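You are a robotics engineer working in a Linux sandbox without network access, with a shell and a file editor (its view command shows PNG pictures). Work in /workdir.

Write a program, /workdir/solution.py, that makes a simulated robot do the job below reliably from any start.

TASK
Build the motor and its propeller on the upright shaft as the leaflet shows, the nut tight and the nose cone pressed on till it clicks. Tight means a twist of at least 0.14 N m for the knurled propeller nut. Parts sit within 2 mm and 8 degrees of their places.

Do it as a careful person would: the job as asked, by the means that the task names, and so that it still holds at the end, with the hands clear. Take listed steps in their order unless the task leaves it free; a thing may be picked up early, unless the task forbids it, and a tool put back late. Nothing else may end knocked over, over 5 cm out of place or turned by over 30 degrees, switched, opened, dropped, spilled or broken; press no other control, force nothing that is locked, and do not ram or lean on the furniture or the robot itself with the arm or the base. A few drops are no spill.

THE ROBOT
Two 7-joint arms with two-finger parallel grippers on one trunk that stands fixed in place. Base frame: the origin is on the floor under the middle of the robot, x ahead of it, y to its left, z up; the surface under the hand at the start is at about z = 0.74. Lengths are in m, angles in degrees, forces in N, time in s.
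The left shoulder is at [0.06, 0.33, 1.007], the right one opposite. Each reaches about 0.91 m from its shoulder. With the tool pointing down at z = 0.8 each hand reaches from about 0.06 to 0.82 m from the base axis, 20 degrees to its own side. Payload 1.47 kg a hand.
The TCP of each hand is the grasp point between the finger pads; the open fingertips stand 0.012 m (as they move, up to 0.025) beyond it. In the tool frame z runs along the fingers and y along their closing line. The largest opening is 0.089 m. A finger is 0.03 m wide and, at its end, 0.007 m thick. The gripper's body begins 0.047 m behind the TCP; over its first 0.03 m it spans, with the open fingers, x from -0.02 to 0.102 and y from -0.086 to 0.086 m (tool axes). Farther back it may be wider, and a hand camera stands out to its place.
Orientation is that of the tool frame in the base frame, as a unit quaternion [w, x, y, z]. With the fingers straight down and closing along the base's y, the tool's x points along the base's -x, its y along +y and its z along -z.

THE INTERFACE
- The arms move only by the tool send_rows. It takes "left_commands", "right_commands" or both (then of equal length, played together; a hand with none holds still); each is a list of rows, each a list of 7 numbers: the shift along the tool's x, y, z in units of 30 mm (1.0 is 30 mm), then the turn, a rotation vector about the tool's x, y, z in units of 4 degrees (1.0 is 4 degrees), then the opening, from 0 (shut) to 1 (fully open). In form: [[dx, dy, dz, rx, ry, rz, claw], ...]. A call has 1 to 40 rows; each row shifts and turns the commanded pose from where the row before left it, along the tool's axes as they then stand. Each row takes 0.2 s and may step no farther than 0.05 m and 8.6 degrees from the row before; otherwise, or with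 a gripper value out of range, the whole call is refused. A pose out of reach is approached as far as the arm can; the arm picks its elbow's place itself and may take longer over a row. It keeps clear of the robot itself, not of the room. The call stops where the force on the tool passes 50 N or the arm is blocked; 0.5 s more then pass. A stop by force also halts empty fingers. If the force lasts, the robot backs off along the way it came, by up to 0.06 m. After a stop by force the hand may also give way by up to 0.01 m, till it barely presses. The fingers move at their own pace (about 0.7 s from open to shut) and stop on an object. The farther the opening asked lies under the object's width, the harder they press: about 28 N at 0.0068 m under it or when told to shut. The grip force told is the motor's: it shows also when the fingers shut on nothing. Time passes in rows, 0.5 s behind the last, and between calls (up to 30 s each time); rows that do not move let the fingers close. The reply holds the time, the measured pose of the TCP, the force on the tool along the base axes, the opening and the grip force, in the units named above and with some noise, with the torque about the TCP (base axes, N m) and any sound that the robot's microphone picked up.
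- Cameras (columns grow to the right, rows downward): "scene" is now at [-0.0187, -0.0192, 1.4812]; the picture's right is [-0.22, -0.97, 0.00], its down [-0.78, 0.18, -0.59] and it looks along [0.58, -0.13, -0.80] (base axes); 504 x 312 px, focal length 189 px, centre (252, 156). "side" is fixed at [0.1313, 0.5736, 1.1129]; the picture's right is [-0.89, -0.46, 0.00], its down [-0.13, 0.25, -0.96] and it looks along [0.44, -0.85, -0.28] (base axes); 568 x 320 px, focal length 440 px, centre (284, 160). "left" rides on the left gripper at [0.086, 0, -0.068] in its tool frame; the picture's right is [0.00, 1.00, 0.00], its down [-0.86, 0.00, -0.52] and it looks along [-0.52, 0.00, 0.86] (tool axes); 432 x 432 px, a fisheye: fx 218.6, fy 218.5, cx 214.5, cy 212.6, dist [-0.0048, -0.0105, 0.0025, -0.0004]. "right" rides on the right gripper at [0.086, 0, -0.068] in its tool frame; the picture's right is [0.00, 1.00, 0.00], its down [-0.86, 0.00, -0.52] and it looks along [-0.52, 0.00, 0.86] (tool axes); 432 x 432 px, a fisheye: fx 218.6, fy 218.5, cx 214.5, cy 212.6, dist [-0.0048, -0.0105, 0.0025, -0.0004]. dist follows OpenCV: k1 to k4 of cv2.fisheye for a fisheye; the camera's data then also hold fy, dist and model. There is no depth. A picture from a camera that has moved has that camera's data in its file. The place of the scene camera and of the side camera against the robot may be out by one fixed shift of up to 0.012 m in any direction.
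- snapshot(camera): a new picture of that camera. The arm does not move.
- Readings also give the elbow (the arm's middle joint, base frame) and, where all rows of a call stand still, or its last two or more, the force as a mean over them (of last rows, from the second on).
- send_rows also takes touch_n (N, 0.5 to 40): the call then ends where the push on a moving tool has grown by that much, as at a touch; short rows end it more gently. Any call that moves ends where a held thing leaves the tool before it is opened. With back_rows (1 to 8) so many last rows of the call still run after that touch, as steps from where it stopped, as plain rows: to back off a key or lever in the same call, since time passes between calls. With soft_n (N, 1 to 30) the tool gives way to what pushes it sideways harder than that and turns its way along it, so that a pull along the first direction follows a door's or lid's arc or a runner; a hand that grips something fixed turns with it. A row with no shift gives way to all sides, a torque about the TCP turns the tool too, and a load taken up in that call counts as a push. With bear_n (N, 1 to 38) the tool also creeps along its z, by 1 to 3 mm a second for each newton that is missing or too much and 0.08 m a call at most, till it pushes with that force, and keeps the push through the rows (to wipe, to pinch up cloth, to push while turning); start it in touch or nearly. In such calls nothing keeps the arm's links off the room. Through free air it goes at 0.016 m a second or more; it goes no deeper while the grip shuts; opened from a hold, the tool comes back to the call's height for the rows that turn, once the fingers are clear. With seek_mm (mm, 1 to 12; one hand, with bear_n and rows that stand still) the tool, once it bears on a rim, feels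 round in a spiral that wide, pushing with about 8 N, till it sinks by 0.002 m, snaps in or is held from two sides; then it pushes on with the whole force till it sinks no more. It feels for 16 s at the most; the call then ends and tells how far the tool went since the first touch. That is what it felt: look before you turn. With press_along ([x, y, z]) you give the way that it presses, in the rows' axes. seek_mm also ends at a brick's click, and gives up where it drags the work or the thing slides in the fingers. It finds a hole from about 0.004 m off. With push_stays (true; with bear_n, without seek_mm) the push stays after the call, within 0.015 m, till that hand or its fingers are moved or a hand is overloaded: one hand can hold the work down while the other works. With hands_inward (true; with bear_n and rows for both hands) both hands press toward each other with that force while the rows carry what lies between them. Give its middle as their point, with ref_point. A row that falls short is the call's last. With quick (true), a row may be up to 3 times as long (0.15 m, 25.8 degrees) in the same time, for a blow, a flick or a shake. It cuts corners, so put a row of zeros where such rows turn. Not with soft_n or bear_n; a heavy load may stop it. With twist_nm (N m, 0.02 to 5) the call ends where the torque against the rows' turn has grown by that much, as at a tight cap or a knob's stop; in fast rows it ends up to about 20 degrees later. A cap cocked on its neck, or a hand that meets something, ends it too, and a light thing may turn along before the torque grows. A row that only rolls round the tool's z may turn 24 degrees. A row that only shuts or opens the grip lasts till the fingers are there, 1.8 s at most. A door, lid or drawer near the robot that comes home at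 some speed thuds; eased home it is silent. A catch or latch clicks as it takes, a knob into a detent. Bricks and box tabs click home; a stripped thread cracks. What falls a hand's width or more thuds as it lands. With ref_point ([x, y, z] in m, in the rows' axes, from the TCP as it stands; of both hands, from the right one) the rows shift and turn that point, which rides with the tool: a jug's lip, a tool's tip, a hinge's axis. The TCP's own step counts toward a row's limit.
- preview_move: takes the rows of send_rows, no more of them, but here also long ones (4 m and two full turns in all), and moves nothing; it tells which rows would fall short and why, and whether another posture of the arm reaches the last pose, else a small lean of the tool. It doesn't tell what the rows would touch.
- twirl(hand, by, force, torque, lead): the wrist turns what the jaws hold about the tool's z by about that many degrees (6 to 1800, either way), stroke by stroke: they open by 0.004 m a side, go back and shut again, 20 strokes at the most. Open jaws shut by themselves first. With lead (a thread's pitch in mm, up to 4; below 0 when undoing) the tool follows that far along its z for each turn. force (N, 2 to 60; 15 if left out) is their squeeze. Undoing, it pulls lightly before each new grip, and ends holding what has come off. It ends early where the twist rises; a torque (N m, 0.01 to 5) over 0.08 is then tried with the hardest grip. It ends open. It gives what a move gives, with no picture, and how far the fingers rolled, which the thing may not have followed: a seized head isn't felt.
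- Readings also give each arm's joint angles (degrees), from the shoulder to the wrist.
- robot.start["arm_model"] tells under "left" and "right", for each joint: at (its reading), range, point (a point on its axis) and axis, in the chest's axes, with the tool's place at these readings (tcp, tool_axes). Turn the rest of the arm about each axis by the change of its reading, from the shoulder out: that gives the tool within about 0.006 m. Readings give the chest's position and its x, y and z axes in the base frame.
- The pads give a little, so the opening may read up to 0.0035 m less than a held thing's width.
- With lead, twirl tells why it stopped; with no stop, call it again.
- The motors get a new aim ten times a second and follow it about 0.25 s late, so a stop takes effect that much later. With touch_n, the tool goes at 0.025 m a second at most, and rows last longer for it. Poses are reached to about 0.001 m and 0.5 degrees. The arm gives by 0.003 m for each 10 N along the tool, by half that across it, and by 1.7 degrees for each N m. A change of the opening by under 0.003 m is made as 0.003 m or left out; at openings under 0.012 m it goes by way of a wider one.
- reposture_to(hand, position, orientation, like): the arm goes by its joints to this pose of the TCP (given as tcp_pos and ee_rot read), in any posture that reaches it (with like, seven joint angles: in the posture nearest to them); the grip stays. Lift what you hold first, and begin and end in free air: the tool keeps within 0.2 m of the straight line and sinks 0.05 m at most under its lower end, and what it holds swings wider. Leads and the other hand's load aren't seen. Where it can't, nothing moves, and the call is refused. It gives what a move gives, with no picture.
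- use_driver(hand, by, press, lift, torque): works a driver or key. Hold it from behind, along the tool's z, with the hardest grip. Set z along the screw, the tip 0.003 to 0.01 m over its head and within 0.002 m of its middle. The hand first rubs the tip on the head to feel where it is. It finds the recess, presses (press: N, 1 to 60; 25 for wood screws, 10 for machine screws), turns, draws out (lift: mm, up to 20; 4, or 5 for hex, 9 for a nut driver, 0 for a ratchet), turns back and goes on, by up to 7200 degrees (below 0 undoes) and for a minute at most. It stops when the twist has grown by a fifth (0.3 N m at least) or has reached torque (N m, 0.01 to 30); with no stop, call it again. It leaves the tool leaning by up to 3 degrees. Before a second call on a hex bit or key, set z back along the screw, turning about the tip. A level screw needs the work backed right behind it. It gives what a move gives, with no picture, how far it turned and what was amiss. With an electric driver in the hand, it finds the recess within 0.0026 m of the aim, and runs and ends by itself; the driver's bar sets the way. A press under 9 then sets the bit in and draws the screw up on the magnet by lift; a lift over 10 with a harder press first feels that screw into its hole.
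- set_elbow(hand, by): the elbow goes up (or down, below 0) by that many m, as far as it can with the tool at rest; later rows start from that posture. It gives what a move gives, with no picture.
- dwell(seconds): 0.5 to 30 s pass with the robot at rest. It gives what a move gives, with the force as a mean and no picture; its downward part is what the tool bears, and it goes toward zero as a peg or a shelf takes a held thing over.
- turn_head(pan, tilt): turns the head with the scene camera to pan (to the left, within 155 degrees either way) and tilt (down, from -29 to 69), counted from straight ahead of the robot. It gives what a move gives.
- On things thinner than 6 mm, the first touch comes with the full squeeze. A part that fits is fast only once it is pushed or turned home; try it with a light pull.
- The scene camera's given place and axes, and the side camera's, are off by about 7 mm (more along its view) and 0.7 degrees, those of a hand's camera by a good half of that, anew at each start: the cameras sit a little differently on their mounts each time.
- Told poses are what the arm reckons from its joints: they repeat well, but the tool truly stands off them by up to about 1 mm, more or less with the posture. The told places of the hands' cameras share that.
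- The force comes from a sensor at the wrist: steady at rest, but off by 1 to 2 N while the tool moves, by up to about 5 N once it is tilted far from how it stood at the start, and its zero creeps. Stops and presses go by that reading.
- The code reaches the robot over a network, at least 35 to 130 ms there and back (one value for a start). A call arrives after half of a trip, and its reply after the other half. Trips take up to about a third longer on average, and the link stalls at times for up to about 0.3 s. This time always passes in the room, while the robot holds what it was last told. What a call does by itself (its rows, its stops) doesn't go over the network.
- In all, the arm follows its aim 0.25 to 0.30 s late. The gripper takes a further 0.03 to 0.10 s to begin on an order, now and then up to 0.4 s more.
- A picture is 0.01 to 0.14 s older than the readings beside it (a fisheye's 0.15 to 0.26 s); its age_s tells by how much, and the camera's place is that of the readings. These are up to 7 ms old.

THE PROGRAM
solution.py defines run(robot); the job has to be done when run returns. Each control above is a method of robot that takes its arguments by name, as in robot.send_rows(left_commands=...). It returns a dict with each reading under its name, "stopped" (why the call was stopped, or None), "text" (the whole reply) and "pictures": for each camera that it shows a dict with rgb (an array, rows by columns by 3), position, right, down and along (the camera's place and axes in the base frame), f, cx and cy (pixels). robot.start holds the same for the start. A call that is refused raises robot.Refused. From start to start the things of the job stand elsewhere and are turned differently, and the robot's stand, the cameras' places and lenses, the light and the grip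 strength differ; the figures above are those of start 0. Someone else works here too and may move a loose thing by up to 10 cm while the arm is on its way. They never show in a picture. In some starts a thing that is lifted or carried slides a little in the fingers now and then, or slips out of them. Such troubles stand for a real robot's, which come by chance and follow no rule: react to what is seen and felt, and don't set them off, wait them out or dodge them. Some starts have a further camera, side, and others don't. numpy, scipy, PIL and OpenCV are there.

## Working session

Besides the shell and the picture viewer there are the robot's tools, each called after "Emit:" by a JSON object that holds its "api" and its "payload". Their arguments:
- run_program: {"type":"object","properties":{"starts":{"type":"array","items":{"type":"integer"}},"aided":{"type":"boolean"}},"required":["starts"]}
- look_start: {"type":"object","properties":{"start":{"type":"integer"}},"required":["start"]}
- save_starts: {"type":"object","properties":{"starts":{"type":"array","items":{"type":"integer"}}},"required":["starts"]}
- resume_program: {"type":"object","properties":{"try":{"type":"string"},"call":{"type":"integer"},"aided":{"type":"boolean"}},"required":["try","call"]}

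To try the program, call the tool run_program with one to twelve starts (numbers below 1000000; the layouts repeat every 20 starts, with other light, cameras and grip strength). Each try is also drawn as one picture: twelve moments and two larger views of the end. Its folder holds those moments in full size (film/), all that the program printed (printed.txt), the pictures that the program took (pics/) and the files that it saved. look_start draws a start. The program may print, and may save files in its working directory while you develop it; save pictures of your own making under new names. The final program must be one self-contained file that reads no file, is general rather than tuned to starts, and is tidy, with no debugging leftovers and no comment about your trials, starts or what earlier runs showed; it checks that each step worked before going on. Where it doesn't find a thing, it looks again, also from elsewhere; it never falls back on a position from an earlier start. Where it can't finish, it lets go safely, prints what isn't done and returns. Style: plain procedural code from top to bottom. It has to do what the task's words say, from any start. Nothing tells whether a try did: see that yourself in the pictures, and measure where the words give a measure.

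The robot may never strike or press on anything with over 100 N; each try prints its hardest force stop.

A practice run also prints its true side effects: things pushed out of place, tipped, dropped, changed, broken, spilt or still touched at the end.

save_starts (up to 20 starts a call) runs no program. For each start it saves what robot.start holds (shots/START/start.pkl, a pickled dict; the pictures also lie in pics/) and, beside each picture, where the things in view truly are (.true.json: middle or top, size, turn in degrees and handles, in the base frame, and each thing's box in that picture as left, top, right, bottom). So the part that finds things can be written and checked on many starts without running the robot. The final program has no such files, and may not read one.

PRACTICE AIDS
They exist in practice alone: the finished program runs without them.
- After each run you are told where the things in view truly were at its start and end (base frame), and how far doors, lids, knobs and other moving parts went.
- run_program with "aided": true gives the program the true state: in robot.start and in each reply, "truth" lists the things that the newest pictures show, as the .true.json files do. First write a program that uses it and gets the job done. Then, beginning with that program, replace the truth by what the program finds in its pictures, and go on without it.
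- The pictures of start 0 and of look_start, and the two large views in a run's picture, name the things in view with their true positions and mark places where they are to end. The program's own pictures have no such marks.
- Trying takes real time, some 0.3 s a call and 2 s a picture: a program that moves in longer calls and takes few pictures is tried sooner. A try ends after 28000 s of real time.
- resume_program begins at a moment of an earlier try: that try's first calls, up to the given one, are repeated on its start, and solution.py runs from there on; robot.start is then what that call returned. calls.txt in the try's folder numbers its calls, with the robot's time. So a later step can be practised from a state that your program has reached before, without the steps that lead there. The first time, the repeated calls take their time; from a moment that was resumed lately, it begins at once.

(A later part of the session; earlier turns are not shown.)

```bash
                                     orientation=np.roll(Rotation.from_matrix(rot).as_quat(), 1).tolist(),
                                     like=[float(azimuth) - 25, 10, 20, 90, 20, 70, float(azimuth) - 110]))
    adopt_pose(job, WORK_YAW)


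def park_left_arm(job):
    start = job.robot.start
    at, rot = 1000 * np.array(start["left_tcp_pos"]), quaternion_axes(start["left_ee_rot"])
    goal = job.shoulder * [1, -1, 1] + [240, 120, 45]
    poses = [(at + (goal - at) * s, turn(z=30 * s) @ rot) for s in np.linspace(0, 1, 17)]
    job.robot.send_rows(left_commands=[step_row(*a, *b, WIDEST) for a, b in zip(poses, poses[1:])])


def take_picture(job):
    return make_view(job, job.robot.snapshot(camera="right")["pictures"]["right"], job.tcp, job.rot, job.opening)


def look_down(job, point, yaw=None, z=TRAVEL_Z):
    """A picture with the camera over a point, or as near to that as the arm reaches."""
    yaw = heading(point - job.shoulder) + 60 if yaw is None else yaw
    rot = tool_axes(yaw, WORK_TILT)
    tcp = at_height(point - 50 * turn(z=yaw)[:, 0], z)
    tcp[0] = max(tcp[0], job.shoulder[0] + 270)
    while stretch(job, tcp, rot) > 610 or job.leaflet and leaflet_height(job, tcp + ring(120, 0)).max() > z + 30:
        tcp -= 10 * unit(at_height(tcp - job.shoulder, 0))
    job.claw = WIDEST
    travel(job, tcp, yaw, WORK_TILT)
    return take_picture(job)
E
cat > src/e_task.py <<'E'


# ---------------------------------------------------------------- getting to know the table

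def survey(job):
    """Finds the board, calibrates the camera on it, and notes where the shaft, the leaflet and the parts are."""
    for x, y in ((440, 50), (440, 200), (360, -80)):
        untwist(job, at_height(job.shoulder + [x, y, 0], TABLE_Z + 260))
        overview = take_picture(job)
        if find_board(job, overview):
            break
    else:
        raise Trouble("the kit's board was not found")
    job.grey = np.median(sample(overview, overview.rgb, (job.shaft + ring(45, DISC_Z, 90))[None])[0], axis=0)
    balance(overview, job.grey)

    views = [overview]
    low = PEG_Z + 80
    for x, y, z, yaw, tilt in ((-40, -360, TRAVEL_Z, 70, WORK_TILT), (30, -260, low, 70, WORK_TILT),
                               (30, -190, low, 90, 0), (30, -190, low, -90, 0), (0, -190, TRAVEL_Z, 0, 0),
                               (-130, 130, TRAVEL_Z, 90, WORK_TILT), (30, 150, TRAVEL_Z, 70, WORK_TILT),
                               (0, 0, TIP_Z + 35, WORK_YAW, WORK_TILT)):
        travel(job, from_board(job, x, y, z), job.board_yaw + yaw, tilt)
        views.append(take_picture(job))
    if not calibrate(job, views):
        raise Trouble("the camera could not be calibrated on the board")
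    job.shaft = (job.shaft + centre_stand(job, views[-1])) / 2
    job.leaflet = find_leaflet(job, views[:2] + views[-2:])

    for part in job.parts:
        if part.peg:
            part.at, part.rot = from_board(job, *part.peg, PEG_Z), turn(z=job.board_yaw + 90)
            if not confirm(views, part):
                part.at = None
    spot_others(job, views, None)


def spot_others(job, views, but):
    """Brings the places of the parts that are still to be built in up to date."""
    for part in sorted(job.parts, key=lambda p: -p.width):
        if part is not but and not part.done and (part.at is None or not confirm(views, part)):
            spot_part(job, views, part)


def look_round(job, point):
    """Pictures of a place from three sides."""
    yaw = heading(point - job.shoulder) + 60
    return [look_down(job, point + turn(z=yaw) @ [x, y, 0], yaw) for x, y in ((20, 110), (-130, 10), (0, -90))]


def search(job, part):
    """Finds a part: where it was last seen, else anywhere on the board or the table round it."""
    if part.at is not None:
        last = part.at
        views = look_round(job, last)
        spot_part(job, views, part)
        if part.at is not None and np.linalg.norm(part.at - last) < 50:
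            return
    for places, z in ((((-130, 210), (60, 170), (-150, -20), (90, -60), (-130, -270), (80, -320)), TRAVEL_Z),
                      (((0, -420), (-220, -350), (-220, -100), (0, 20), (-200, 180), (0, 260)), TRAVEL_Z + 80)):
        if part.at is None:
            views = [look_down(job, from_board(job, x, y, 0), z=z) for x, y in places]
            spot_others(job, views, part)
            spot_part(job, views, part)
    if part.at is not None:
        spot_part(job, look_round(job, part.at), part)
    if part.at is None:
        raise Trouble(f"the {part.name} was not found")


# ---------------------------------------------------------------- handling a part

def holding(job):
    return job.grasp is not None and job.opening > job.grasp.width - 5


def pick(job, part, grasp):
    """Takes a last look from close by, then grips the part."""
    job.claw = WIDEST
    above = part_points(part, part.at, part.rot)[:, 2].max() + 42
    travel(job, at_height(grasp_tcp(part, grasp), max(above, TRAVEL_Z)), grasp.yaw, grasp.tilt)
    job.claw = grasp.opening
    go(job, at_height(job.aim, above), settle=True)
    planned = part.at
    if not confirm([take_picture(job)], part) or np.linalg.norm(part.at - planned) > 6:
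        raise Trouble(f"the {part.name} is no longer where it was")

    goal = grasp_tcp(part, grasp)
    follow(job, [(at_height(goal, job.aim[2] - 6), job.yaw, job.tilt), (goal - UP * grasp.grounded, job.yaw, job.tilt)],
           step=4, touch_n=5)
    if job.tcp[2] > goal[2] + 3:
        job.blocked_yaws.append(grasp.yaw)
        raise Trouble(f"the fingers met something on their way down to the {part.name}")
    grip(job, 0)
    if abs(job.opening - grasp.width + 1) > (2.2 if tilt_of(part.rot) < 5 else 6):
        raise Trouble(f"the {part.name} was not gripped properly")
    grasp.held = (part.at - job.tcp) @ job.rot * [1, 0, 1]
    job.grasp = grasp
    go(job, job.aim + 15 * UP, step=5)


def set_down(job, part, tcp, yaw, tilt):
    travel(job, tcp + 20 * UP, yaw, tilt)
    go(job, tcp - 6 * UP, step=3, touch_n=4)
    part.at = job.tcp + job.rot @ job.grasp.held
    grip(job, job.grasp.width + 10)
    job.grasp = None
    rise(job)


def rise(job):
    go(job, at_height(job.aim, max(job.aim[2], TRAVEL_Z)), step=30)


def held_foot(job, part):
    """Where the held part's foot is, corrected by a picture of it between the fingers."""
    view, foot = take_picture(job), job.tcp + job.rot @ job.grasp.held
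    if part.kind in ("stator", "cone"):
        foot = fit([cut_window(view, part, foot + UP * part.height / 2)], part, foot, np.eye(3), 2 * np.eye(6)[:2], 40)[1]
    else:
        radii = [part.width / 2, 8.2 if part.kind == "mount" else 3.3]
        foot = centre_rims(view, foot + UP * part.height, radii, 5) - UP * part.height
    job.grasp.held = (foot - job.tcp) @ job.rot
    return foot


def foot_height(job):
    return job.tcp[2] + job.rot[2] @ job.grasp.held


def thread(job, part):
    """Brings the held part over the shaft and slides it down as far as the fingers can take it."""
    grasp = job.grasp
    yaw = threading_yaw(job, part, grasp)
    rot = tool_axes(yaw, grasp.tilt)
    travel(job, job.shaft + UP * (TIP_Z + 7) - rot @ grasp.held, yaw, grasp.tilt)
    part.rot = turn(z=heading(rot @ grasp.held_rot[:, 0]))

    caught = max(TIP_Z - part.height - 4, part.seat + 3)
    near_seat = min(caught, part.seat + 14)
    for attempt in range(8):
        if foot_height(job) > caught or part.kind == "stator":
            shift = job.shaft - held_foot(job, part)
        else:
            shift = job.shaft - job.tcp - job.rot @ grasp.held
        over = job.tcp + at_height(shift, -2 if attempt == 0 else 3)
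        below = at_height(over, job.tcp[2] - foot_height(job) + part.seat - 3)
        follow(job, [(over, yaw, grasp.tilt)], step=2)
        follow(job, [(below, yaw, grasp.tilt)], step=4, touch_n=5)
        if holding(job) and attempt % 2 and foot_height(job) > near_seat:
            note(job, job.robot.send_rows(right_commands=[[0] * 7] * 5, bear_n=6, seek_mm=3,
                                          press_along=(-job.rot[2]).tolist()))
            adopt_pose(job, yaw)
        if not holding(job) or foot_height(job) < (near_seat if attempt < 3 else caught):
            break
    else:
        raise Trouble(f"the {part.name} did not go onto the shaft")
    part.at = job.shaft + UP * foot_height(job)
    grip(job, part.width + 12)
    job.grasp = None


def feel_top(job, part, start, side=0, force=5):
    """Pushes a part down the shaft with the corners of the fingertips; returns how high over its seat it stands."""
    opening, tilt = max(9, part.width - 12), 35
    corner = tool_axes(job.yaw, tilt) @ [-15, 0, fingertip(opening)] + side * turn(z=job.yaw)[:, 0]
    seated = job.shaft + UP * (part.seat + part.height) - corner
    follow(job, [(seated + UP * start, job.yaw, tilt)], step=20)
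    if job.claw != opening:
        grip(job, opening)
    go(job, seated - 5 * UP, step=2, touch_n=force)
    return job.tcp[2] - seated[2]


def seat(job, part):
    """Makes sure by touch that the part just let go sits on its seat."""
    over = feel_top(job, part, max(part.at[2] - part.seat, 0) + 9)
    for side, force in ((3, 6), (-3, 6), (0, 10), (3, 10), (-3, 10)):
        if over < 1.1:
            break
        over = feel_top(job, part, over + 4, side, force)
    go(job, job.aim + 8 * UP)
    job.claw = part.width + 12
    rise(job)
    if over < -min(3.5, 0.7 * part.height):
        raise Trouble(f"the {part.name} is not on the shaft")
    part.at = job.shaft + UP * part.seat
    return over < 2


def tighten(job, nut):
    """Runs the nut down its thread till the twist has risen, and checks that it has come down on the washer."""
    nut.seat -= NUT_TRAVEL
    yaw = job.board_yaw + WORK_YAW
    for _ in range(3):
        job.claw = nut.width + 15
        travel(job, job.shaft + UP * (TIP_Z + 30), yaw, 0)
        go(job, nut.at + UP * (2 + fingertip(nut.width)), step=5, touch_n=5)
        for _ in range(5):
            note(job, job.robot.twirl(hand="right", by=1500, force=20, torque=NUT_TORQUE, lead=NUT_PITCH))
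            if job.stopped:
                break
        tight = "torque asked" in str(job.stopped)
        adopt_pose(job, yaw)
        go(job, job.aim + 100 * UP)
        untwist(job, job.aim)
        nut.at = job.shaft + UP * (nut.seat + NUT_TRAVEL)
        if seat(job, nut) and tight:
            return True
    return False


def press_cone(job, cone):
    """Presses on the cone's tip with the shut fingers till it clicks."""
    rise(job)
    job.claw = 0
    touching = job.shaft + UP * (cone.seat + cone.height + fingertip(0))
    travel(job, touching + 15 * UP, job.yaw, 0)
    go(job, touching - 8 * UP, step=2, touch_n=4)
    if not job.stopped:
        raise Trouble("the nose cone is not on the shaft")
    clicked = False
    for force in (22, 28, 36):
        note(job, job.robot.send_rows(right_commands=[[0] * 7] * 15, bear_n=force))
        clicked = "snap" in job.heard or "click" in job.heard
        if clicked:
            break
    adopt_pose(job, job.yaw)
    go(job, job.aim + 60 * UP)
    return clicked


def let_go(job, part):
    """Frees the hand after a mishap: what it still holds is set down on a free spot."""
    if holding(job):
        for tcp, yaw in plan_laydown(job, part, job.grasp, job.grasp.tilt, obstacle_maps(job, part))[:60:5]:
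            if can_follow(job, route(job, tcp, yaw, job.grasp.tilt)):
                set_down(job, part, tcp, yaw, job.grasp.tilt)
                return
    if job.grasp is not None:
        part.at = None
    job.grasp = None
    if job.claw == 0:
        grip(job, max(job.opening, part.width) + 8)
    rise(job)


def build_in(job, part):
    """Fetches a part and fixes it on the shaft, trying again after a mishap."""
    trusted = part.peg and part.at is not None
    job.blocked_yaws = []
    problem = None
    for _ in range(10):
        try:
            if problem:
                let_go(job, part)
            if not trusted:
                search(job, part)
            trusted = False
            grasp = plan_pick(job, part) if tilt_of(part.rot) < 5 else None
            if grasp is None:
                grasp, tcp, yaw = plan_turnover(job, part)
                pick(job, part, grasp)
                set_down(job, part, tcp, yaw, grasp.end_tilt)
                continue
            pick(job, part, grasp)
            thread(job, part)
            if part.kind == "cone":
                part.done = press_cone(job, part)
            else:
                part.done = seat(job, part) and (part.kind != "nut" or tighten(job, part))
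            problem = Trouble(f"the {part.name} is on the shaft, but would not go home")
            break
        except Trouble as trouble:
            problem = trouble
    if not part.done:
        let_go(job, part)
        raise problem or Trouble(f"the {part.name} could not be stood upright")


def run(robot):
    start = robot.start
    shoulder = np.array(start["arm_model"]["right"]["point"][1]) @ start["chest axes"] + start["chest position"]
    job = SimpleNamespace(robot=robot, parts=list_parts(), shoulder=1000 * shoulder, mount=np.zeros(6),
                          grey=np.full(3, 100.0), leaflet=None, claw=WIDEST, grasp=None)
    try:
        park_left_arm(job)
        survey(job)
        for part in job.parts:
            build_in(job, part)
    except (Trouble, robot.Refused) as trouble:
        print(f"Stopped: {trouble}. Not done: {', '.join(p.name for p in job.parts if not p.done)}.")
E
sed -i 's/^from types import SimpleNamespace/from itertools import product\nfrom types import SimpleNamespace/' src/a_model.py
cat > src/z_dev.py <<'E'


# ======== development harness ========
import pickle, builtins, time, traceback, functools
np.set_printoptions(suppress=True, linewidth=220, precision=1)
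_LOG = open('log.txt', 'w', buffering=1)
_D = dict(n=0, part=None, stack=[], truth=None, job=None)
_TN = dict(bearing='ball bearing',mount='cross mount',stator='copper stator',spacer='brass spacer',bell='motor bell',hub='blue drive hub',backplate='spinner backplate',propeller='black propeller',washer='white washer',nut='knurled propeller nut',cone='green nose cone')
def log(*a): builtins.print(*a, file=_LOG)
def _true(part, near):
    L = [t for t in _D['truth'] or [] if t['name'] == _TN[part.kind]]
    if not L: return ''
    t = min(L, key=lambda t: np.linalg.norm(np.array(t['centre']) * 1000 - near))
    return f"T{np.round(np.array(t['centre']) * 1000).astype(int)}/{t['tilt']}"
class _Proxy:
    def __init__(s, r): s._r = r; s.start = r.start; s.Refused = r.Refused
    def __getattr__(s, name):
        f = getattr(s._r, name)
        def call(**kw):
            _D['n'] += 1; n = _D['n']; tag = _D['stack'][-1] if _D['stack'] else ''
            try: r = f(**kw)
            except s._r.Refused as e:
                log(n, tag, name, 'REFUSED', e); raise
            if 'truth' in r: _D['truth'] = r['truth']
            if name == 'snapshot':
                d = dict(_D['last']); d.update(r); d.pop('text', None)
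                pickle.dump(d, open(f"p{n:04d}_{_D['part'].kind if _D['part'] else 'x'}_{tag}.pkl", 'wb')); log(n, tag, 'snapshot')
            elif name == 'preview_move':
                if 'right hand would fall short' in r: log(n, tag, 'preview', r['text'][:200])
            else:
                _D['last'] = r; p = 1000 * np.array(r['right_tcp_pos']); R = quaternion_axes(r['right_ee_rot'])
                ex = ' | '.join(r['text'].split('head pan, tilt')[1].split('\n')[1:]).split('; the commanded')[0].replace('the force on the tool changed by as much as was asked', 'TOUCH').replace(' (right hand)', '')
                log(n, tag, name if name != 'send_rows' else ','.join(k[:4] for k in kw if 'comm' not in k), r['t'], p, f"y{wrap(heading(R[:, 1]) + 90):.0f} t{np.degrees(np.arctan2(R[2, 0], -R[2, 2])):.0f}", 'F', r['right_force'], f"w{r['right_width'] * 1000:.1f}", 'J', np.round(r['right_joint angles']).astype(int).tolist(), _true(_D['part'], p) if _D['part'] else '', ex)
            r = dict(r); r.pop('truth', None)
            return r
        return call
def _wrap(name, after=None):
    f = globals()[name]
    @functools.wraps(f)
    def g(*a, **k):
        if name == 'build_in': _D['part'] = a[1]; log('==', a[1].name)
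        _D['stack'].append(name); t0 = time.process_time()
        try:
            r = f(*a, **k)
            if after: log('  *', name, after(r, *a), f'cpu {time.process_time() - t0:.1f}')
            return r
        except Trouble as e:
            log('  ! TROUBLE', name, e); raise
        finally: _D['stack'].pop()
    globals()[name] = g
def _pp(p): return f"{p.name} none" if p.at is None else f"{p.name} {p.at + p.rot[:, 2] * p.height / 2} tilt {tilt_of(p.rot):.0f} hd {heading(p.rot[:, 2]):.0f} " + _true(p, p.at)
def _pg(g): return g and f"cost {g.cost:.1f} yaw {g.yaw:.0f} tilt {g.tilt} open {g.opening} held {g.held} gr {g.grounded} end {getattr(g, 'end_tilt', '')}"
def _sv(r, job):
    _D['job'] = job; pickle.dump({k: v for k, v in vars(job).items() if k != 'robot'}, open('job.pkl', 'wb'))
    return f"{job.mount} shaft {job.shaft} {job.board_yaw:.2f} leaflet {job.leaflet}"
def _sb(r, job, part):
    pickle.dump({k: v for k, v in vars(job).items() if k != 'robot'}, open(f"job_{_D['n']}.pkl", 'wb')); return 'done'
_wrap('survey', _sv); _wrap('build_in', _sb)
for _n in 'search pick set_down thread let_go'.split(): _wrap(_n)
for _n in 'seat tighten press_cone'.split(): _wrap(_n, lambda r, *a: r)
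_wrap('feel_top', lambda r, *a: round(r, 1)); _wrap('held_foot', lambda r, job, p: r - job.shaft)
_wrap('spot_part', lambda r, job, v, p: _pp(p) + f" share {_D.get('share', 0):.2f}"); _wrap('confirm', lambda r, v, p: f"{r} {_D.get('share', 0):.2f} " + _pp(p))
_wrap('plan_pick', lambda r, *a: _pg(r)); _wrap('plan_turnover', lambda r, *a: f"{_pg(r[0])} -> {r[1]} {r[2]:.0f}")
_ms = match_share
def match_share(*a):
    _D['share'] = _ms(*a); return _D['share']
_run = run
def _after(robot): pass
def run(robot):
    r = _Proxy(robot)
    try: _run(r); _after(r)
    except Exception: log(traceback.format_exc()); raise
    log('FINAL', [(t['name'][-7:], np.round(np.array(t['centre']) * 1000).astype(int).tolist(), t.get('tilt')) for t in _D['truth'] or [] if t['name'] in _TN.values()])
E
cat > src/y_torque.py <<'E'
_tighten=tighten
def tighten(job,nut):
    r=_tighten(job,nut)
    job.claw=40
    travel(job, job.shaft + UP * (TIP_Z + 30), 90, 0)
    go(job, nut.at + UP * (2 + fingertip(nut.width)), step=5, touch_n=5)
    for tq in (0.2,0.25,0.3,0.4,0.6,1.0):
        log('TORQUE',tq);note(job, job.robot.twirl(hand="right", by=120, force=20, torque=tq, lead=1.0))
        log([t for t in _D['truth'] if 'nut' in t['name']])
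    adopt_pose(job, 90);go(job, job.aim + 100 * UP);untwist(job, job.aim)
    return r
E
cat > mk.sh <<'E'
#!/bin/bash
cd /workdir; cat src/a_model.py src/b_vision.py src/c_plan.py src/d_move.py src/e_task.py "$@" > solution.py; python -m py_compile solution.py; python -m pyflakes solution.py 2>/dev/null; wc -l solution.py
E
chmod +x mk.sh; ./mk.sh src/z_dev.py src/y_torque.py; python -c "
import pickle,numpy as np
for s in (0,1,7):
  d=pickle.load(open(f'shots/{s}/start.pkl','rb'));print(d['arm_model']['right']['point'][:3],d['chest position'],d['left_tcp_pos'],d['left_ee_rot'])"
```

```text
1229 solution.py
[[0.06, -0.33, 0.0], [0.06, -0.33, 0.0], [0.0446, -0.5517, 0.1909]] [-0.0, 0.0001, 1.0072] [0.4616, 0.0268, 1.0369] [0.0, 0.0, 1.0, 0.0]
[[0.06, -0.33, 0.0], [0.06, -0.33, 0.0], [0.0097, -0.5192, 0.218]] [0.0002, 0.0001, 1.007] [0.3907, 0.0337, 1.0688] [0.0, -0.001, 1.0, 0.0]
[[0.06, -0.33, 0.0], [0.06, -0.33, 0.0], [0.0589, -0.2514, 0.2823]] [0.0001, 0.0001, 1.0071] [0.39, 0.026, 1.0976] [-0.001, 0.0, 1.0, 0.0]
```

```bash
cd /workdir && cat mk.sh && wc -l src/* && cat src/a_model.py
```

```text
#!/bin/bash
cd /workdir; cat src/a_model.py src/b_vision.py src/c_plan.py src/d_move.py src/e_task.py "$@" > solution.py; python -m py_compile solution.py; python -m pyflakes solution.py 2>/dev/null; wc -l solution.py
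  180 src/a_model.py
  363 src/b_vision.py
  181 src/c_plan.py
  129 src/d_move.py
  292 src/e_task.py
   11 src/y_torque.py
   73 src/z_dev.py
 1229 total
"""Builds the motor and its propeller on the upright shaft, with the right arm and its hand camera.

Lengths are in mm and angles in degrees; only the calls to the robot use metres.
"""
from itertools import product
from types import SimpleNamespace

import cv2
import numpy as np
from scipy.optimize import least_squares, minimize
from scipy.spatial.transform import Rotation


# ---------------------------------------------------------------- geometry

UP = np.array([0.0, 0.0, 1.0])


def unit(v):
    return v / np.linalg.norm(v, axis=-1, keepdims=True)


def turn(x=0.0, y=0.0, z=0.0):
    return cv2.Rodrigues(np.radians([x, y, z]).astype(float))[0]


def wrap(angle, period=360):
    return (angle + period / 2) % period - period / 2


def heading(v):
    return np.degrees(np.arctan2(v[1], v[0]))


def ramp(x, zero, one):
    return np.clip((x - zero) / (one - zero), 0, 1)


def lattice(xs, ys, zs):
    return np.stack(np.meshgrid(xs, ys, zs, indexing="ij"), -1).astype(float)


def ring(radius, z, n=20):
    a = np.arange(n) * 2 * np.pi / n
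    return np.c_[radius * np.cos(a), radius * np.sin(a), np.full(n, float(z))]


def drum(radius, low, high):
    return np.vstack([ring(radius, low), ring(radius, high)])


def spokes(colour, count, outline, low, high):
    """Evenly spaced arms; the outline lists (radius, half width)."""
    points = np.array([[r, side * w, z] for r, w in outline for side in (-1, 1) for z in (low, high)])
    return [(colour, points @ turn(z=360 * i / count).T) for i in range(count)]


def bored(colour, radius, height):
    return [(colour, drum(radius, 0, height)), ("hole", ring(3, 0)), ("hole", ring(3, height))]


# ---------------------------------------------------------------- the kit

TABLE_Z = 740
BOARD_Z = TABLE_Z + 9
PEG_Z = DISC_Z = BOARD_Z + 12
COLLAR_Z = BOARD_Z + 26
TIP_Z = BOARD_Z + 122
DISC_RADIUS = 66
BOARD_X, BOARD_Y = (-145, 125), (-330, 330)  # the board's edges, from the shaft
BLADE = 134

# What each part looks like: convex pieces round its axis, the first in its telling colour.
SHAPES = {
    "bearing": [("seal", ring(6.5, 6)), ("seal", ring(6.5, 0)), ("steel", drum(8, 0, 6)),
                (None, ring(3.5, -0.1)), (None, ring(3.5, 6.1))],
    "mount": bored("red", 11.3, 28) + spokes("red", 4, [(9, 6), (32, 4), (34, 2)], 0, 4),
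    "stator": [("copper", ring(19, 19)), ("copper", ring(19, 1)), ("dark", drum(21, 3, 17)),
               (None, ring(14, 0.9)), (None, ring(14, 19.1))],
    "spacer": bored("brass", 6, 4),
    "bell": [("red", drum(25, 25, 30)), ("dark", drum(25, 0, 25)), (None, ring(22, 0))],
    "hub": bored("blue", 11, 10),
    "backplate": bored("white", 21, 4),
    "propeller": spokes("orange", 2, [(108, 9), (134, 4)], 5, 7) + bored("black", 11, 12)
    + spokes("black", 2, [(11, 5), (65, 12), (108, 9)], 5, 7),
    "washer": bored("white", 9.5, 3),
    "nut": bored("brass", 12.5, 14),
    "cone": [("green", np.vstack([ring(r, z) for r, z in
                                  [(13, 0), (13, 10), (12.2, 16), (10, 22), (7.8, 27), (4.9, 31), (2, 34)]]))],
}

# In the leaflet's order: name, shape, width, height, height of its seat over the collar, the band of its wall
# that can be gripped, how far over its foot the pads should end, and its peg on the board (None: it lies loose).
STEPS = [
    ("lower bearing", "bearing", 16, 6, 0, (0, 6), -2, (75, 130)),
    ("cross mount", "mount", 22.6, 28, 2, (10, 28), 14, None),
    ("stator", "stator", 42, 20, 6, (2, 18), 9, None),
    ("upper bearing", "bearing", 16, 6, 26, (0, 6), -1, (75, 190)),
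    ("spacer", "spacer", 12, 4, 32, (0, 4), -2, (75, 250)),
    ("bell", "bell", 50, 30, 11, (0, 30), 12, None),
    ("drive hub", "hub", 22, 10, 41, (0, 10), 0, (75, -130)),
    ("backplate", "backplate", 42, 4, 51, (0, 4), -2, (-5, -155)),
    ("propeller", "propeller", 22, 12, 55, (0, 12), 0, (-85, -180)),
    ("washer", "washer", 19, 3, 67, (0, 3), -2, (75, -190)),
    ("nut", "nut", 25, 14, 77, (0, 14), 2, (75, -250)),
    ("nose cone", "cone", 27, 34, 88, (0, 10), 2, None),
]
NUT_TRAVEL, NUT_PITCH, NUT_TORQUE = 6, 1.0, 0.2
CONE_TRAVEL = 2
ONE_WAY_UP = ("mount", "bell", "cone")
LYING_TILT = {"mount": 121, "stator": 90, "bell": 90, "hub": 90, "nut": 90, "cone": 106}


def list_parts():
    """A part's pose is the middle of its foot (at) and its axes (rot)."""
    return [SimpleNamespace(name=name, kind=kind, shape=SHAPES[kind], width=width, height=height, band=band,
                            seat=COLLAR_Z + seat, pad_end=pad_end, peg=peg, at=None, rot=np.eye(3), done=False)
            for name, kind, width, height, seat, band, pad_end, peg in STEPS]


def tilt_of(rot):
    return np.degrees(np.arccos(np.clip(rot[2, 2], -1, 1)))


def from_board(job, x, y, z):
    return job.shaft + turn(z=job.board_yaw) @ [x, y, z]


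def to_board(job, points):
    return (points - job.shaft) @ turn(z=job.board_yaw)


def floor_height(job, points):
    """Height of the table, the board or the stand's disc under each point."""
    x, y, _ = np.moveaxis(to_board(job, points), -1, 0)
    on_board = (x > BOARD_X[0]) & (x < BOARD_X[1]) & (y > BOARD_Y[0]) & (y < BOARD_Y[1])
    return np.where(np.hypot(x, y) < DISC_RADIUS, DISC_Z, np.where(on_board, BOARD_Z, TABLE_Z))


# ---------------------------------------------------------------- the gripper

WIDEST = 88.8


def fingertip(opening):
    """How far the fingertips stand beyond the TCP."""
    return np.interp(opening, [0, 16, 27, 40, 49, 67, WIDEST], [24.3, 25.2, 25.2, 24.4, 23.2, 19.9, 12.4])


def finger_boxes(opening):
    """The fingers and their links as (x, y, z) ranges in the tool frame."""
    tip, half = fingertip(opening), opening / 2
    boxes = [((-15, 15), (half, half + 7), (tip - 11, tip)),
             ((-15, 15), (half, half + 13), (tip - 45, tip - 11)),
             ((-13, 13), (half, half + 28), (tip - 58, tip - 45)),
             ((-13, 13), (half / 2, min(half + 50, 86)), (tip - 90, tip - 58))]
    return boxes + [(x, (-y[1], -y[0]), z) for x, y, z in boxes]


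BODY_BOXES = [((-26, 26), (-52, 52), (-85, -47)),
              ((-38, 38), (-52, 52), (-185, -85)),
              ((-56, -33), (-17, 17), (-120, -83)),
              ((38, 110), (-18, 18), (-130, -88)),
              ((75, 103), (-18, 18), (-88, -68)),
              ((-75, 75), (-75, 75), (-300, -200))]


def tool_axes(yaw, tilt):
    """Fingers down with the camera on the side of yaw, then swung toward that side by tilt."""
    return turn(z=yaw) @ turn(y=-tilt) @ np.diag([1.0, -1.0, -1.0])


def box_skins(boxes, spacing):
    skins = []
    for box in boxes:
        points = lattice(*(np.linspace(a, b, int((b - a) / spacing) + 2) for a, b in box))
        outside = np.ones(points.shape[:3], bool)
        outside[1:-1, 1:-1, 1:-1] = False
        skins.append(points[outside])
    return np.vstack(skins)
```

```bash
cd /workdir && cat src/b_vision.py
```

```text
# ---------------------------------------------------------------- pictures

def project(view, points):
    """Pixels of base-frame points in the hand's fisheye."""
    d = (points - view.eye) @ view.axes
    off_axis = np.hypot(d[..., 0], d[..., 1]) + 1e-9
    angle = np.arctan2(off_axis, d[..., 2])
    lens = view.lens
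    scale = angle * np.polyval([*lens["dist"][::-1], 1], angle * angle) / off_axis
    return d[..., :2] * scale[..., None] * [lens["f"], lens["fy"]] + [lens["cx"], lens["cy"]]


def sample(view, image, points, how=cv2.INTER_LINEAR):
    return cv2.remap(image, project(view, points).astype(np.float32), None, how)


def remount(view, mount):
    """Corrects the camera's told place by how it really sits on the hand."""
    told = np.array([view.lens[key] for key in ("right", "down", "along")]).T
    view.eye = 1000 * np.array(view.lens["position"]) + told @ mount[:3]
    view.axes = told @ turn(*mount[3:6])


def make_view(job, picture, tcp, rot, opening):
    view = SimpleNamespace(lens=picture, rgb=picture["rgb"].astype(np.float32))
    remount(view, job.mount)
    clear = np.zeros(view.rgb.shape[:2], np.uint8)
    cv2.circle(clear, (round(picture["cx"]), round(picture["cy"])), round(picture["f"]), 1, -1)
    for box in finger_boxes(opening):
        corners = project(view, tcp + lattice(*box).reshape(-1, 3) @ rot.T)
        cv2.fillConvexPoly(clear, cv2.convexHull(corners.round().astype(np.int32)), 0)
    clear[int(project(view, tcp + rot @ [26, 0, -47])[1]) - 8:] = 0
    view.clear = clear > 0
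    balance(view, job.grey)
    return view


def balance(view, grey):
    """Gives each pixel a tone: brightness against its surroundings, two colour ratios, and 1 if it shows the room."""
    red, green, blue = np.moveaxis(np.log(view.rgb / grey + 0.1), -1, 0)
    light = (red + green + blue) / 3
    filled = np.where(view.clear, light, np.median(light[view.clear]))
    around = cv2.medianBlur(np.clip(60 * filled + 150, 0, 255).astype(np.uint8), 121) / 60 - 2.5
    light -= np.maximum(around, -0.45)
    view.tone = np.dstack([light, red - green, (red + green) / 2 - blue, view.clear]).astype(np.float32)


def likeness(tone):
    """How well each pixel matches each of the kit's colours, from 0 to 1."""
    light, a, b, _ = np.moveaxis(tone, -1, 0)
    hue, strength = np.degrees(np.arctan2(b, a)), np.hypot(a, b)

    def hued(middle, spread, least):
        return ramp(abs(hue - middle), spread + 3, spread - 3) * ramp(strength, 0.6 * least, 1.4 * least)

    pale = ramp(strength, 0.45, 0.3)
    neutral = ramp(strength, 0.2, 0.08)
    dark = ramp(light, -0.3, -0.6) * pale
    seal = ramp(a - 0.52 * b, 0.01, 0.05) * ramp(b, 0.05, -0.05) * ramp(light, -0.5, -0.2)
    white = ramp(light, 0.1, 0.35) * ramp(strength, 0.25, 0.15)
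    return {"red": hued(33, 11, 0.35), "orange": hued(47, 11, 0.4), "copper": hued(55, 11, 0.25),
            "brass": hued(77, 11, 0.3), "green": hued(104, 14, 0.6), "blue": hued(-124, 15, 0.6),
            "white": white, "seal": seal, "steel": np.maximum(white, seal), "dark": dark,
            "black": np.maximum(dark, neutral * ramp(light, 0.3, 0.1)),
            "ground": ramp(abs(light), 0.5, 0.25) * pale}


def sees(view, point):
    return sample(view, view.tone, (point + ring(10, 0))[None])[..., 3].mean() > 0.7


def centre_rims(view, guess, radii, span):
    """The centre, at the height of the guess, of level circles with these radii whose edges show near it."""
    pixel = np.linalg.norm(guess - view.eye) / view.lens["f"]
    rim = np.vstack([ring(r, 0, 72) for r in radii])
    outward, weight = unit(rim), np.sqrt(np.repeat(radii, 72))
    opponent = np.array([[0.33, 0.33, 0.33], [1, -1, 0], [0.6, 0.6, -1.2]]).T

    def best(trials, reach):
        points = guess + trials[:, None] * [1, 1, 0] + rim * (1 + trials[:, 2, None, None] / radii[0])
        outer, inner = (sample(view, view.rgb, points + s * reach * outward, cv2.INTER_CUBIC) for s in (1, -1))
        return trials[np.argmax(np.log1p(np.linalg.norm((outer - inner) @ opponent, axis=-1) / 10) @ weight)]

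    shifts = np.arange(-span, span, 0.8 * pixel)
    found = best(lattice(shifts, shifts, [0]).reshape(-1, 3), 1.2 * pixel)
    for step in (0.4, 0.15, 0.05):
        found = best(found + step * pixel * lattice(*[range(-2, 3)] * 3).reshape(-1, 3), 0.7 * pixel)
    return guess + found * [1, 1, 0]


# ---------------------------------------------------------------- matching a part's shape to pictures

WINDOW = 128


def cut_window(view, part, centre):
    """An undistorted cut-out round a point, with what each pixel scores if a given piece of the part covers it."""
    along = unit(centre - view.eye)
    right = unit(np.cross(view.axes[:, 1], along))
    axes = np.array([right, np.cross(along, right), along]).T
    half = max(np.abs(points).max() for _, points in part.shape) + 20
    steps = np.linspace(-half, half, WINDOW)
    tone = sample(view, view.tone, centre + lattice(steps, steps, [0])[:, :, 0].swapaxes(0, 1) @ axes.T)
    like, pixel = likeness(tone), steps[1] - steps[0]
    wrong = 0.3 + 0.7 * like["ground"]
    score = {colour: match - (1 - match) * wrong for colour, match in like.items()}
    dip = cv2.morphologyEx(tone[..., 0], cv2.MORPH_BLACKHAT, np.ones((int(10 / pixel) | 1,) * 2))
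    score["hole"], score[None] = 6 * ramp(dip, 0.1, 0.6), 0 * wrong
    scores = [score[None], -like[part.shape[0][0]]] + [score[colour] for colour, _ in part.shape]
    return SimpleNamespace(eye=view.eye, axes=axes, focal=np.linalg.norm(centre - view.eye) / pixel, area=pixel ** 2,
                           scores=(np.array(scores) * tone[..., 3]).reshape(len(scores), -1),
                           clear=tone[..., 3].ravel())


def draw(window, part, at, rot):
    """Labels each pixel of a window: 0 is away from the part, 1 its fringe, 2 and up are its pieces."""
    outlines = []
    for _, points in part.shape:
        d = (at - window.eye + points @ rot.T) @ window.axes
        pixels = d[:, :2] / d[:, 2:] * window.focal + (WINDOW - 1) / 2
        outlines.append(cv2.convexHull((16 * pixels).astype(np.int32)))
    eye_height = (window.eye - at) @ rot[:, 2]
    labels = np.zeros((WINDOW, WINDOW), np.uint8)
    for i in np.argsort([-abs((points[0, 2] + points[-1, 2]) / 2 - eye_height) for _, points in part.shape]):
        cv2.fillConvexPoly(labels, outlines[i], int(i) + 2, shift=4)
    return np.maximum(labels, cv2.dilate(labels, np.ones((9, 9), np.uint8)) > 0).ravel()


def match(windows, part, at, rot):
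    """The area that the part explains in this pose, less the area that speaks against it."""
    pixels = np.arange(WINDOW * WINDOW)
    return sum(w.scores[draw(w, part, at, rot), pixels].sum() * w.area for w in windows)


def match_share(windows, part, at, rot):
    """From -1 to 1: how well the part matches as a whole, and in its telling colour."""
    labels = [draw(w, part, at, rot) for w in windows]
    scores = np.concatenate([w.scores[label, np.arange(label.size)] for w, label in zip(windows, labels)])
    clear, labels = np.concatenate([w.clear for w in windows]), np.concatenate(labels)
    colours = [None, None] + [colour for colour, _ in part.shape]
    solid = np.array([colour not in (None, "hole") for colour in colours])[labels]
    telling = np.array([colour == colours[2] for colour in colours])[labels]
    return min(scores[solid | (labels == 1)].sum() / (clear[solid].sum() + 1),
               scores[telling | (labels == 1)].sum() / (clear[telling].sum() + 100) + 0.3)


def fit(windows, part, at, rot, moves, effort):
    """Improves a pose by the given moves (rows of a shift and a turn about the part's middle)."""
    middle = UP * part.height / 2

    def posed(amounts):
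        move = amounts @ moves
        new = turn(*move[3:]) @ rot
        return at + rot @ middle + move[:3] - new @ middle, new

    n = len(moves)
    simplex = np.vstack([np.zeros(n), np.eye(n)])
    result = minimize(lambda amounts: -match(windows, part, *posed(amounts)), simplex[0], method="Nelder-Mead",
                      options=dict(initial_simplex=simplex, maxfev=effort * n, xatol=0.02, fatol=np.inf))
    return (-result.fun, *posed(result.x))


def resting_turns(part):
    """The ways in which a part can lie on a flat surface."""
    yaws = {"mount": (0, 30, 60), "propeller": range(0, 360, 10)}.get(part.kind, (0,))
    turns = [turn(z=yaw) for yaw in yaws]
    if part.kind in ("mount", "bell"):
        turns += [turn(z=yaw) @ turn(y=180) for yaw in yaws]
    if part.kind in LYING_TILT:
        turns += [turn(z=yaw) @ turn(y=LYING_TILT[part.kind]) @ turn(z=45) for yaw in range(0, 360, 45)]
    return turns


def part_points(part, at, rot):
    return at + np.vstack([points for _, points in part.shape]) @ rot.T


def gap_under(job, part, at, rot):
    points = part_points(part, at, rot)
    return np.min(points[:, 2] - floor_height(job, points))


def may_lean(job, heights, part, at, rot):
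    """Whether there is an edge or another thing under the part that it could be leaning on."""
    return np.ptp(height_at(heights, part_points(part, at, rot)[:, None] + ring(6, 0, 6))) > 3


def fit_anyhow(job, views, part, spot):
    """The best pose of a part whose telling colour shows at this spot, and the share of it that matches."""
    views = sorted((v for v in views if sees(v, spot)), key=lambda v: np.linalg.norm(v.eye - spot))[:4]
    if len(views) < 2:
        return 0, spot, np.eye(3)
    moves = np.diag([4, 4, 4, 12, 12, 4 if part.kind == "propeller" else 12])
    windows = [cut_window(v, part, spot) for v in views]
    trials = []
    for rot in resting_turns(part):
        at = spot - rot @ part.shape[0][1].mean(0)
        at -= UP * gap_under(job, part, at, rot)
        trials.append(fit(windows, part, at, rot, moves[[0, 1, 5]], 10))
    heights = height_map(job, part)
    results = []
    for _, at, rot in sorted(trials, key=lambda t: -t[0])[:3] + trials[:1]:
        windows = [cut_window(v, part, at + rot[:, 2] * part.height / 2) for v in views]
        score, at, rot = fit(windows, part, at, rot, moves[[0, 1, 2, 5]], 25)
        if part.kind != "propeller" and may_lean(job, heights, part, at, rot):
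            free = fit(windows, part, at, rot, moves, 40)
            free = fit(windows, part, *free[1:], -0.5 * moves, 40)
            if tilt_of(rot.T @ free[2]) > 7 and free[0] > 1.03 * score:
                score, at, rot = free[0] / 1.03, free[1], free[2]
        results.append((score, match_share(windows, part, at, rot), at, rot))
    _, share, at, rot = max(results, key=lambda r: r[0])
    if rot[2, 2] < 0 and part.kind not in ONE_WAY_UP:
        at, rot = at + rot[:, 2] * part.height, rot @ turn(x=180)
    return share, at, rot


# ---------------------------------------------------------------- finding things

def find_board(job, view):
    """Finds the blue board with the grey disc on it, and takes the disc's colour as neutral."""
    step, centre = 3, view.eye * [1, 1, 0]
    span = np.arange(-540, 541, step)
    points = centre + lattice(span, span, [BOARD_Z + 4])[:, :, 0]
    tone = sample(view, view.tone, points)
    blue = (ramp(tone[..., 2] - np.median(view.tone[view.clear, 2]), -0.05, -0.17) - 0.5) * tone[..., 3]
    around = lattice(span, span, [0])[60:-60, 60:-60, 0]
    best = (-1,)
    for yaw in range(-30, 31, 2):
        floor = floor_height(SimpleNamespace(shaft=0 * UP, board_yaw=yaw), around)
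        board = (floor == BOARD_Z).astype(np.float32)
        pattern = 2 * board - cv2.dilate((floor > TABLE_Z).astype(np.float32), np.ones((15, 15)))
        response = cv2.filter2D(blue.astype(np.float32), -1, pattern, borderType=cv2.BORDER_CONSTANT)
        best = max(best, (2 * response.max() / np.abs(pattern).sum(), yaw, response.argmax()))
    job.shaft, job.board_yaw = points.reshape(-1, 3)[best[2]] * [1, 1, 0], best[1]
    return best[0] > 0.5


def calibrate(job, views):
    """Works out how the camera sits on the hand, from the parts on their pegs as seen from several sides."""
    marks = [p for p in job.parts if p.peg and p.kind not in ("propeller", "spacer")]
    start, start_yaw = job.shaft, job.board_yaw

    def apply(x):
        job.mount, job.shaft, job.board_yaw = x[:6], start + [*x[6:8], 0], start_yaw + x[8]
        for view in views:
            remount(view, job.mount)

    def top(part):
        return from_board(job, *part.peg, PEG_Z + part.height)

    def ray(view, point):
        return unit(point - view.eye) @ view.axes * view.lens["f"]

    def errors(x):
        apply(x)
        return np.concatenate([ray(view, top(part)) - seen for view, part, seen in sightings]
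                              + [0.02 * x[:3], 0.1 * x[3:6]])

    x = np.zeros(9)
    for span, tolerance in ((16, 1.0), (4, 0.4)):
        sightings = [(view, part, ray(view, centre_rims(view, top(part), [part.width / 2, 3.3], span)))
                     for view in views for part in marks
                     if sees(view, top(part)) and unit(view.eye - top(part))[2] > 0.7]
        result = least_squares(errors, x, loss="soft_l1", f_scale=tolerance)
        x = result.x
        apply(x)
    return len(sightings) >= 10 and np.median(np.abs(result.fun)) < 0.5


def centre_stand(job, view):
    """The middle of the stand's disc, from its edge against the blue in a picture from right above."""
    outward, radii = ring(1, 0, 120), np.arange(DISC_RADIUS - 8, DISC_RADIUS + 8, 0.2)
    warmth = sample(view, view.tone, job.shaft + UP * DISC_Z + radii[:, None, None] * outward)[..., 2]
    inner, outer = warmth[:15].mean(0), warmth[-15:].mean(0)
    edge = radii[0] + 0.2 * ramp(warmth, 0.8 * outer + 0.2 * inner, 0.2 * outer + 0.8 * inner + 1e-6).sum(0)
    good = inner - outer > 0.7 * np.median(inner - outer)
    x = least_squares(lambda x: (outward[:, :2] @ x[:2] + x[2] - edge)[good], [0, 0, DISC_RADIUS],
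                      loss="soft_l1", f_scale=0.3).x
    return job.shaft + [x[0], x[1], 0]


LEAFLET_LEAN, LEAFLET_WIDTH = 27, 420


def find_leaflet(job, views):
    """The leaflet's lower edge as (middle, yaw): the leaning plane on which the pictures show the same print."""
    across, rise = np.arange(-450, 451, 6), np.arange(6, 150, 6)
    sheet = lattice([0], across, rise)[0] @ turn(y=LEAFLET_LEAN).T
    prints = [(cv2.GaussianBlur(v.tone[..., 0], None, 1.5) - cv2.GaussianBlur(v.tone[..., 0], None, 5))
              * cv2.erode(v.tone[..., 3], np.ones((15, 15))) for v in views]
    best = (-np.inf,)
    for distance in range(BOARD_X[1], BOARD_X[1] + 160, 4):
        for yaw in job.board_yaw + np.arange(-24, 25, 2):
            origin = from_board(job, distance, 0, TABLE_Z)
            points = origin + sheet @ turn(z=yaw).T
            seen = np.clip([sample(v, p, points) for v, p in zip(views, prints)], -0.1, 0.1)
            agreement = ((seen.sum(0) ** 2 - (seen ** 2).sum(0)) / ((seen != 0).sum(0) + 1) ** 2).sum(1)
            if agreement.sum() > best[0]:
                best = (agreement.sum(), origin, yaw, agreement)
    _, origin, yaw, agreement = best
    covered = np.convolve(agreement, np.ones(LEAFLET_WIDTH // 6), "same")
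    return origin + turn(z=yaw)[:, 1] * across[covered > 0.99 * covered.max()].mean(), yaw


def leaflet_height(job, points):
    middle, yaw = job.leaflet
    x, y, _ = np.moveaxis((points - middle) @ turn(z=yaw), -1, 0)
    return TABLE_Z + np.where(abs(y) < LEAFLET_WIDTH / 2 + 25, x / np.tan(np.radians(LEAFLET_LEAN)), 0)


def colour_spots(job, views, part):
    """Places on the board and the table where the part's telling colour shows, the likeliest first."""
    step = 3
    points = job.shaft + lattice(np.arange(-380, 330, step), np.arange(-520, 400, step), [0])[:, :, 0]
    points[..., 2] = floor_height(job, points) + part.height / 2
    free = (leaflet_height(job, points) <= TABLE_Z + 5) & (points[..., 0] > 200)
    free &= np.linalg.norm((points - job.shaft)[..., :2], axis=-1) > 36
    total, count = 0, 0.01
    for view in views:
        tone = sample(view, view.tone, points)
        weight = tone[..., 3] * unit(view.eye - points)[..., 2] ** 6
        total, count = total + weight * likeness(tone)[part.shape[0][0]], count + weight
    share = (total / count * free).astype(np.float32)
    blur = 0.35 * part.width / step
    peaks = (cv2.GaussianBlur(share, None, blur) - cv2.GaussianBlur(share, None, 2.5 * blur)) * free
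    for other in job.parts:
        if other is not part and other.at is not None:
            peaks[np.linalg.norm((points - other.at)[..., :2], axis=-1) < other.width / 2 + 3] = 0
    spots = []
    while len(spots) < 6 and peaks.max() > 0.04:
        spots.append(points.reshape(-1, 3)[peaks.argmax()])
        peaks[np.linalg.norm(points - spots[-1], axis=-1) < 0.5 * part.width + 15] = 0
    return spots


def spot_part(job, views, part):
    """Looks for a part in these pictures and notes its pose; its place is None if it does not show."""
    others = [p.at + p.rot[:, 2] * p.height / 2 for p in job.parts if p is not part and p.at is not None]
    best = (0.35, None, np.eye(3))
    for spot in colour_spots(job, views, part):
        share, at, rot = fit_anyhow(job, views, part, spot)
        taken = any(np.linalg.norm(at + rot[:, 2] * part.height / 2 - other) < 12 for other in others)
        if share > best[0] and not taken and -8 < gap_under(job, part, at, rot) < 30:
            best = (share, at, rot)
        if best[0] > 0.6:
            break
    _, part.at, part.rot = best


def confirm(views, part):
    """Centres a part where it is expected, and tells whether it really is there."""
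    middle = part.at + part.rot[:, 2] * part.height / 2
    views = sorted((v for v in views if sees(v, middle)), key=lambda v: np.linalg.norm(v.eye - middle))[:2]
    windows = [cut_window(v, part, middle) for v in views]
    if not windows:
        return False
    _, at, rot = fit(windows, part, part.at, part.rot, np.diag([2, 2, 0, 0, 0, 2])[[0, 1, 5]], 30)
    if match_share(windows, part, at, rot) < 0.3:
        return False
    part.at, part.rot = at, rot
    return True
```

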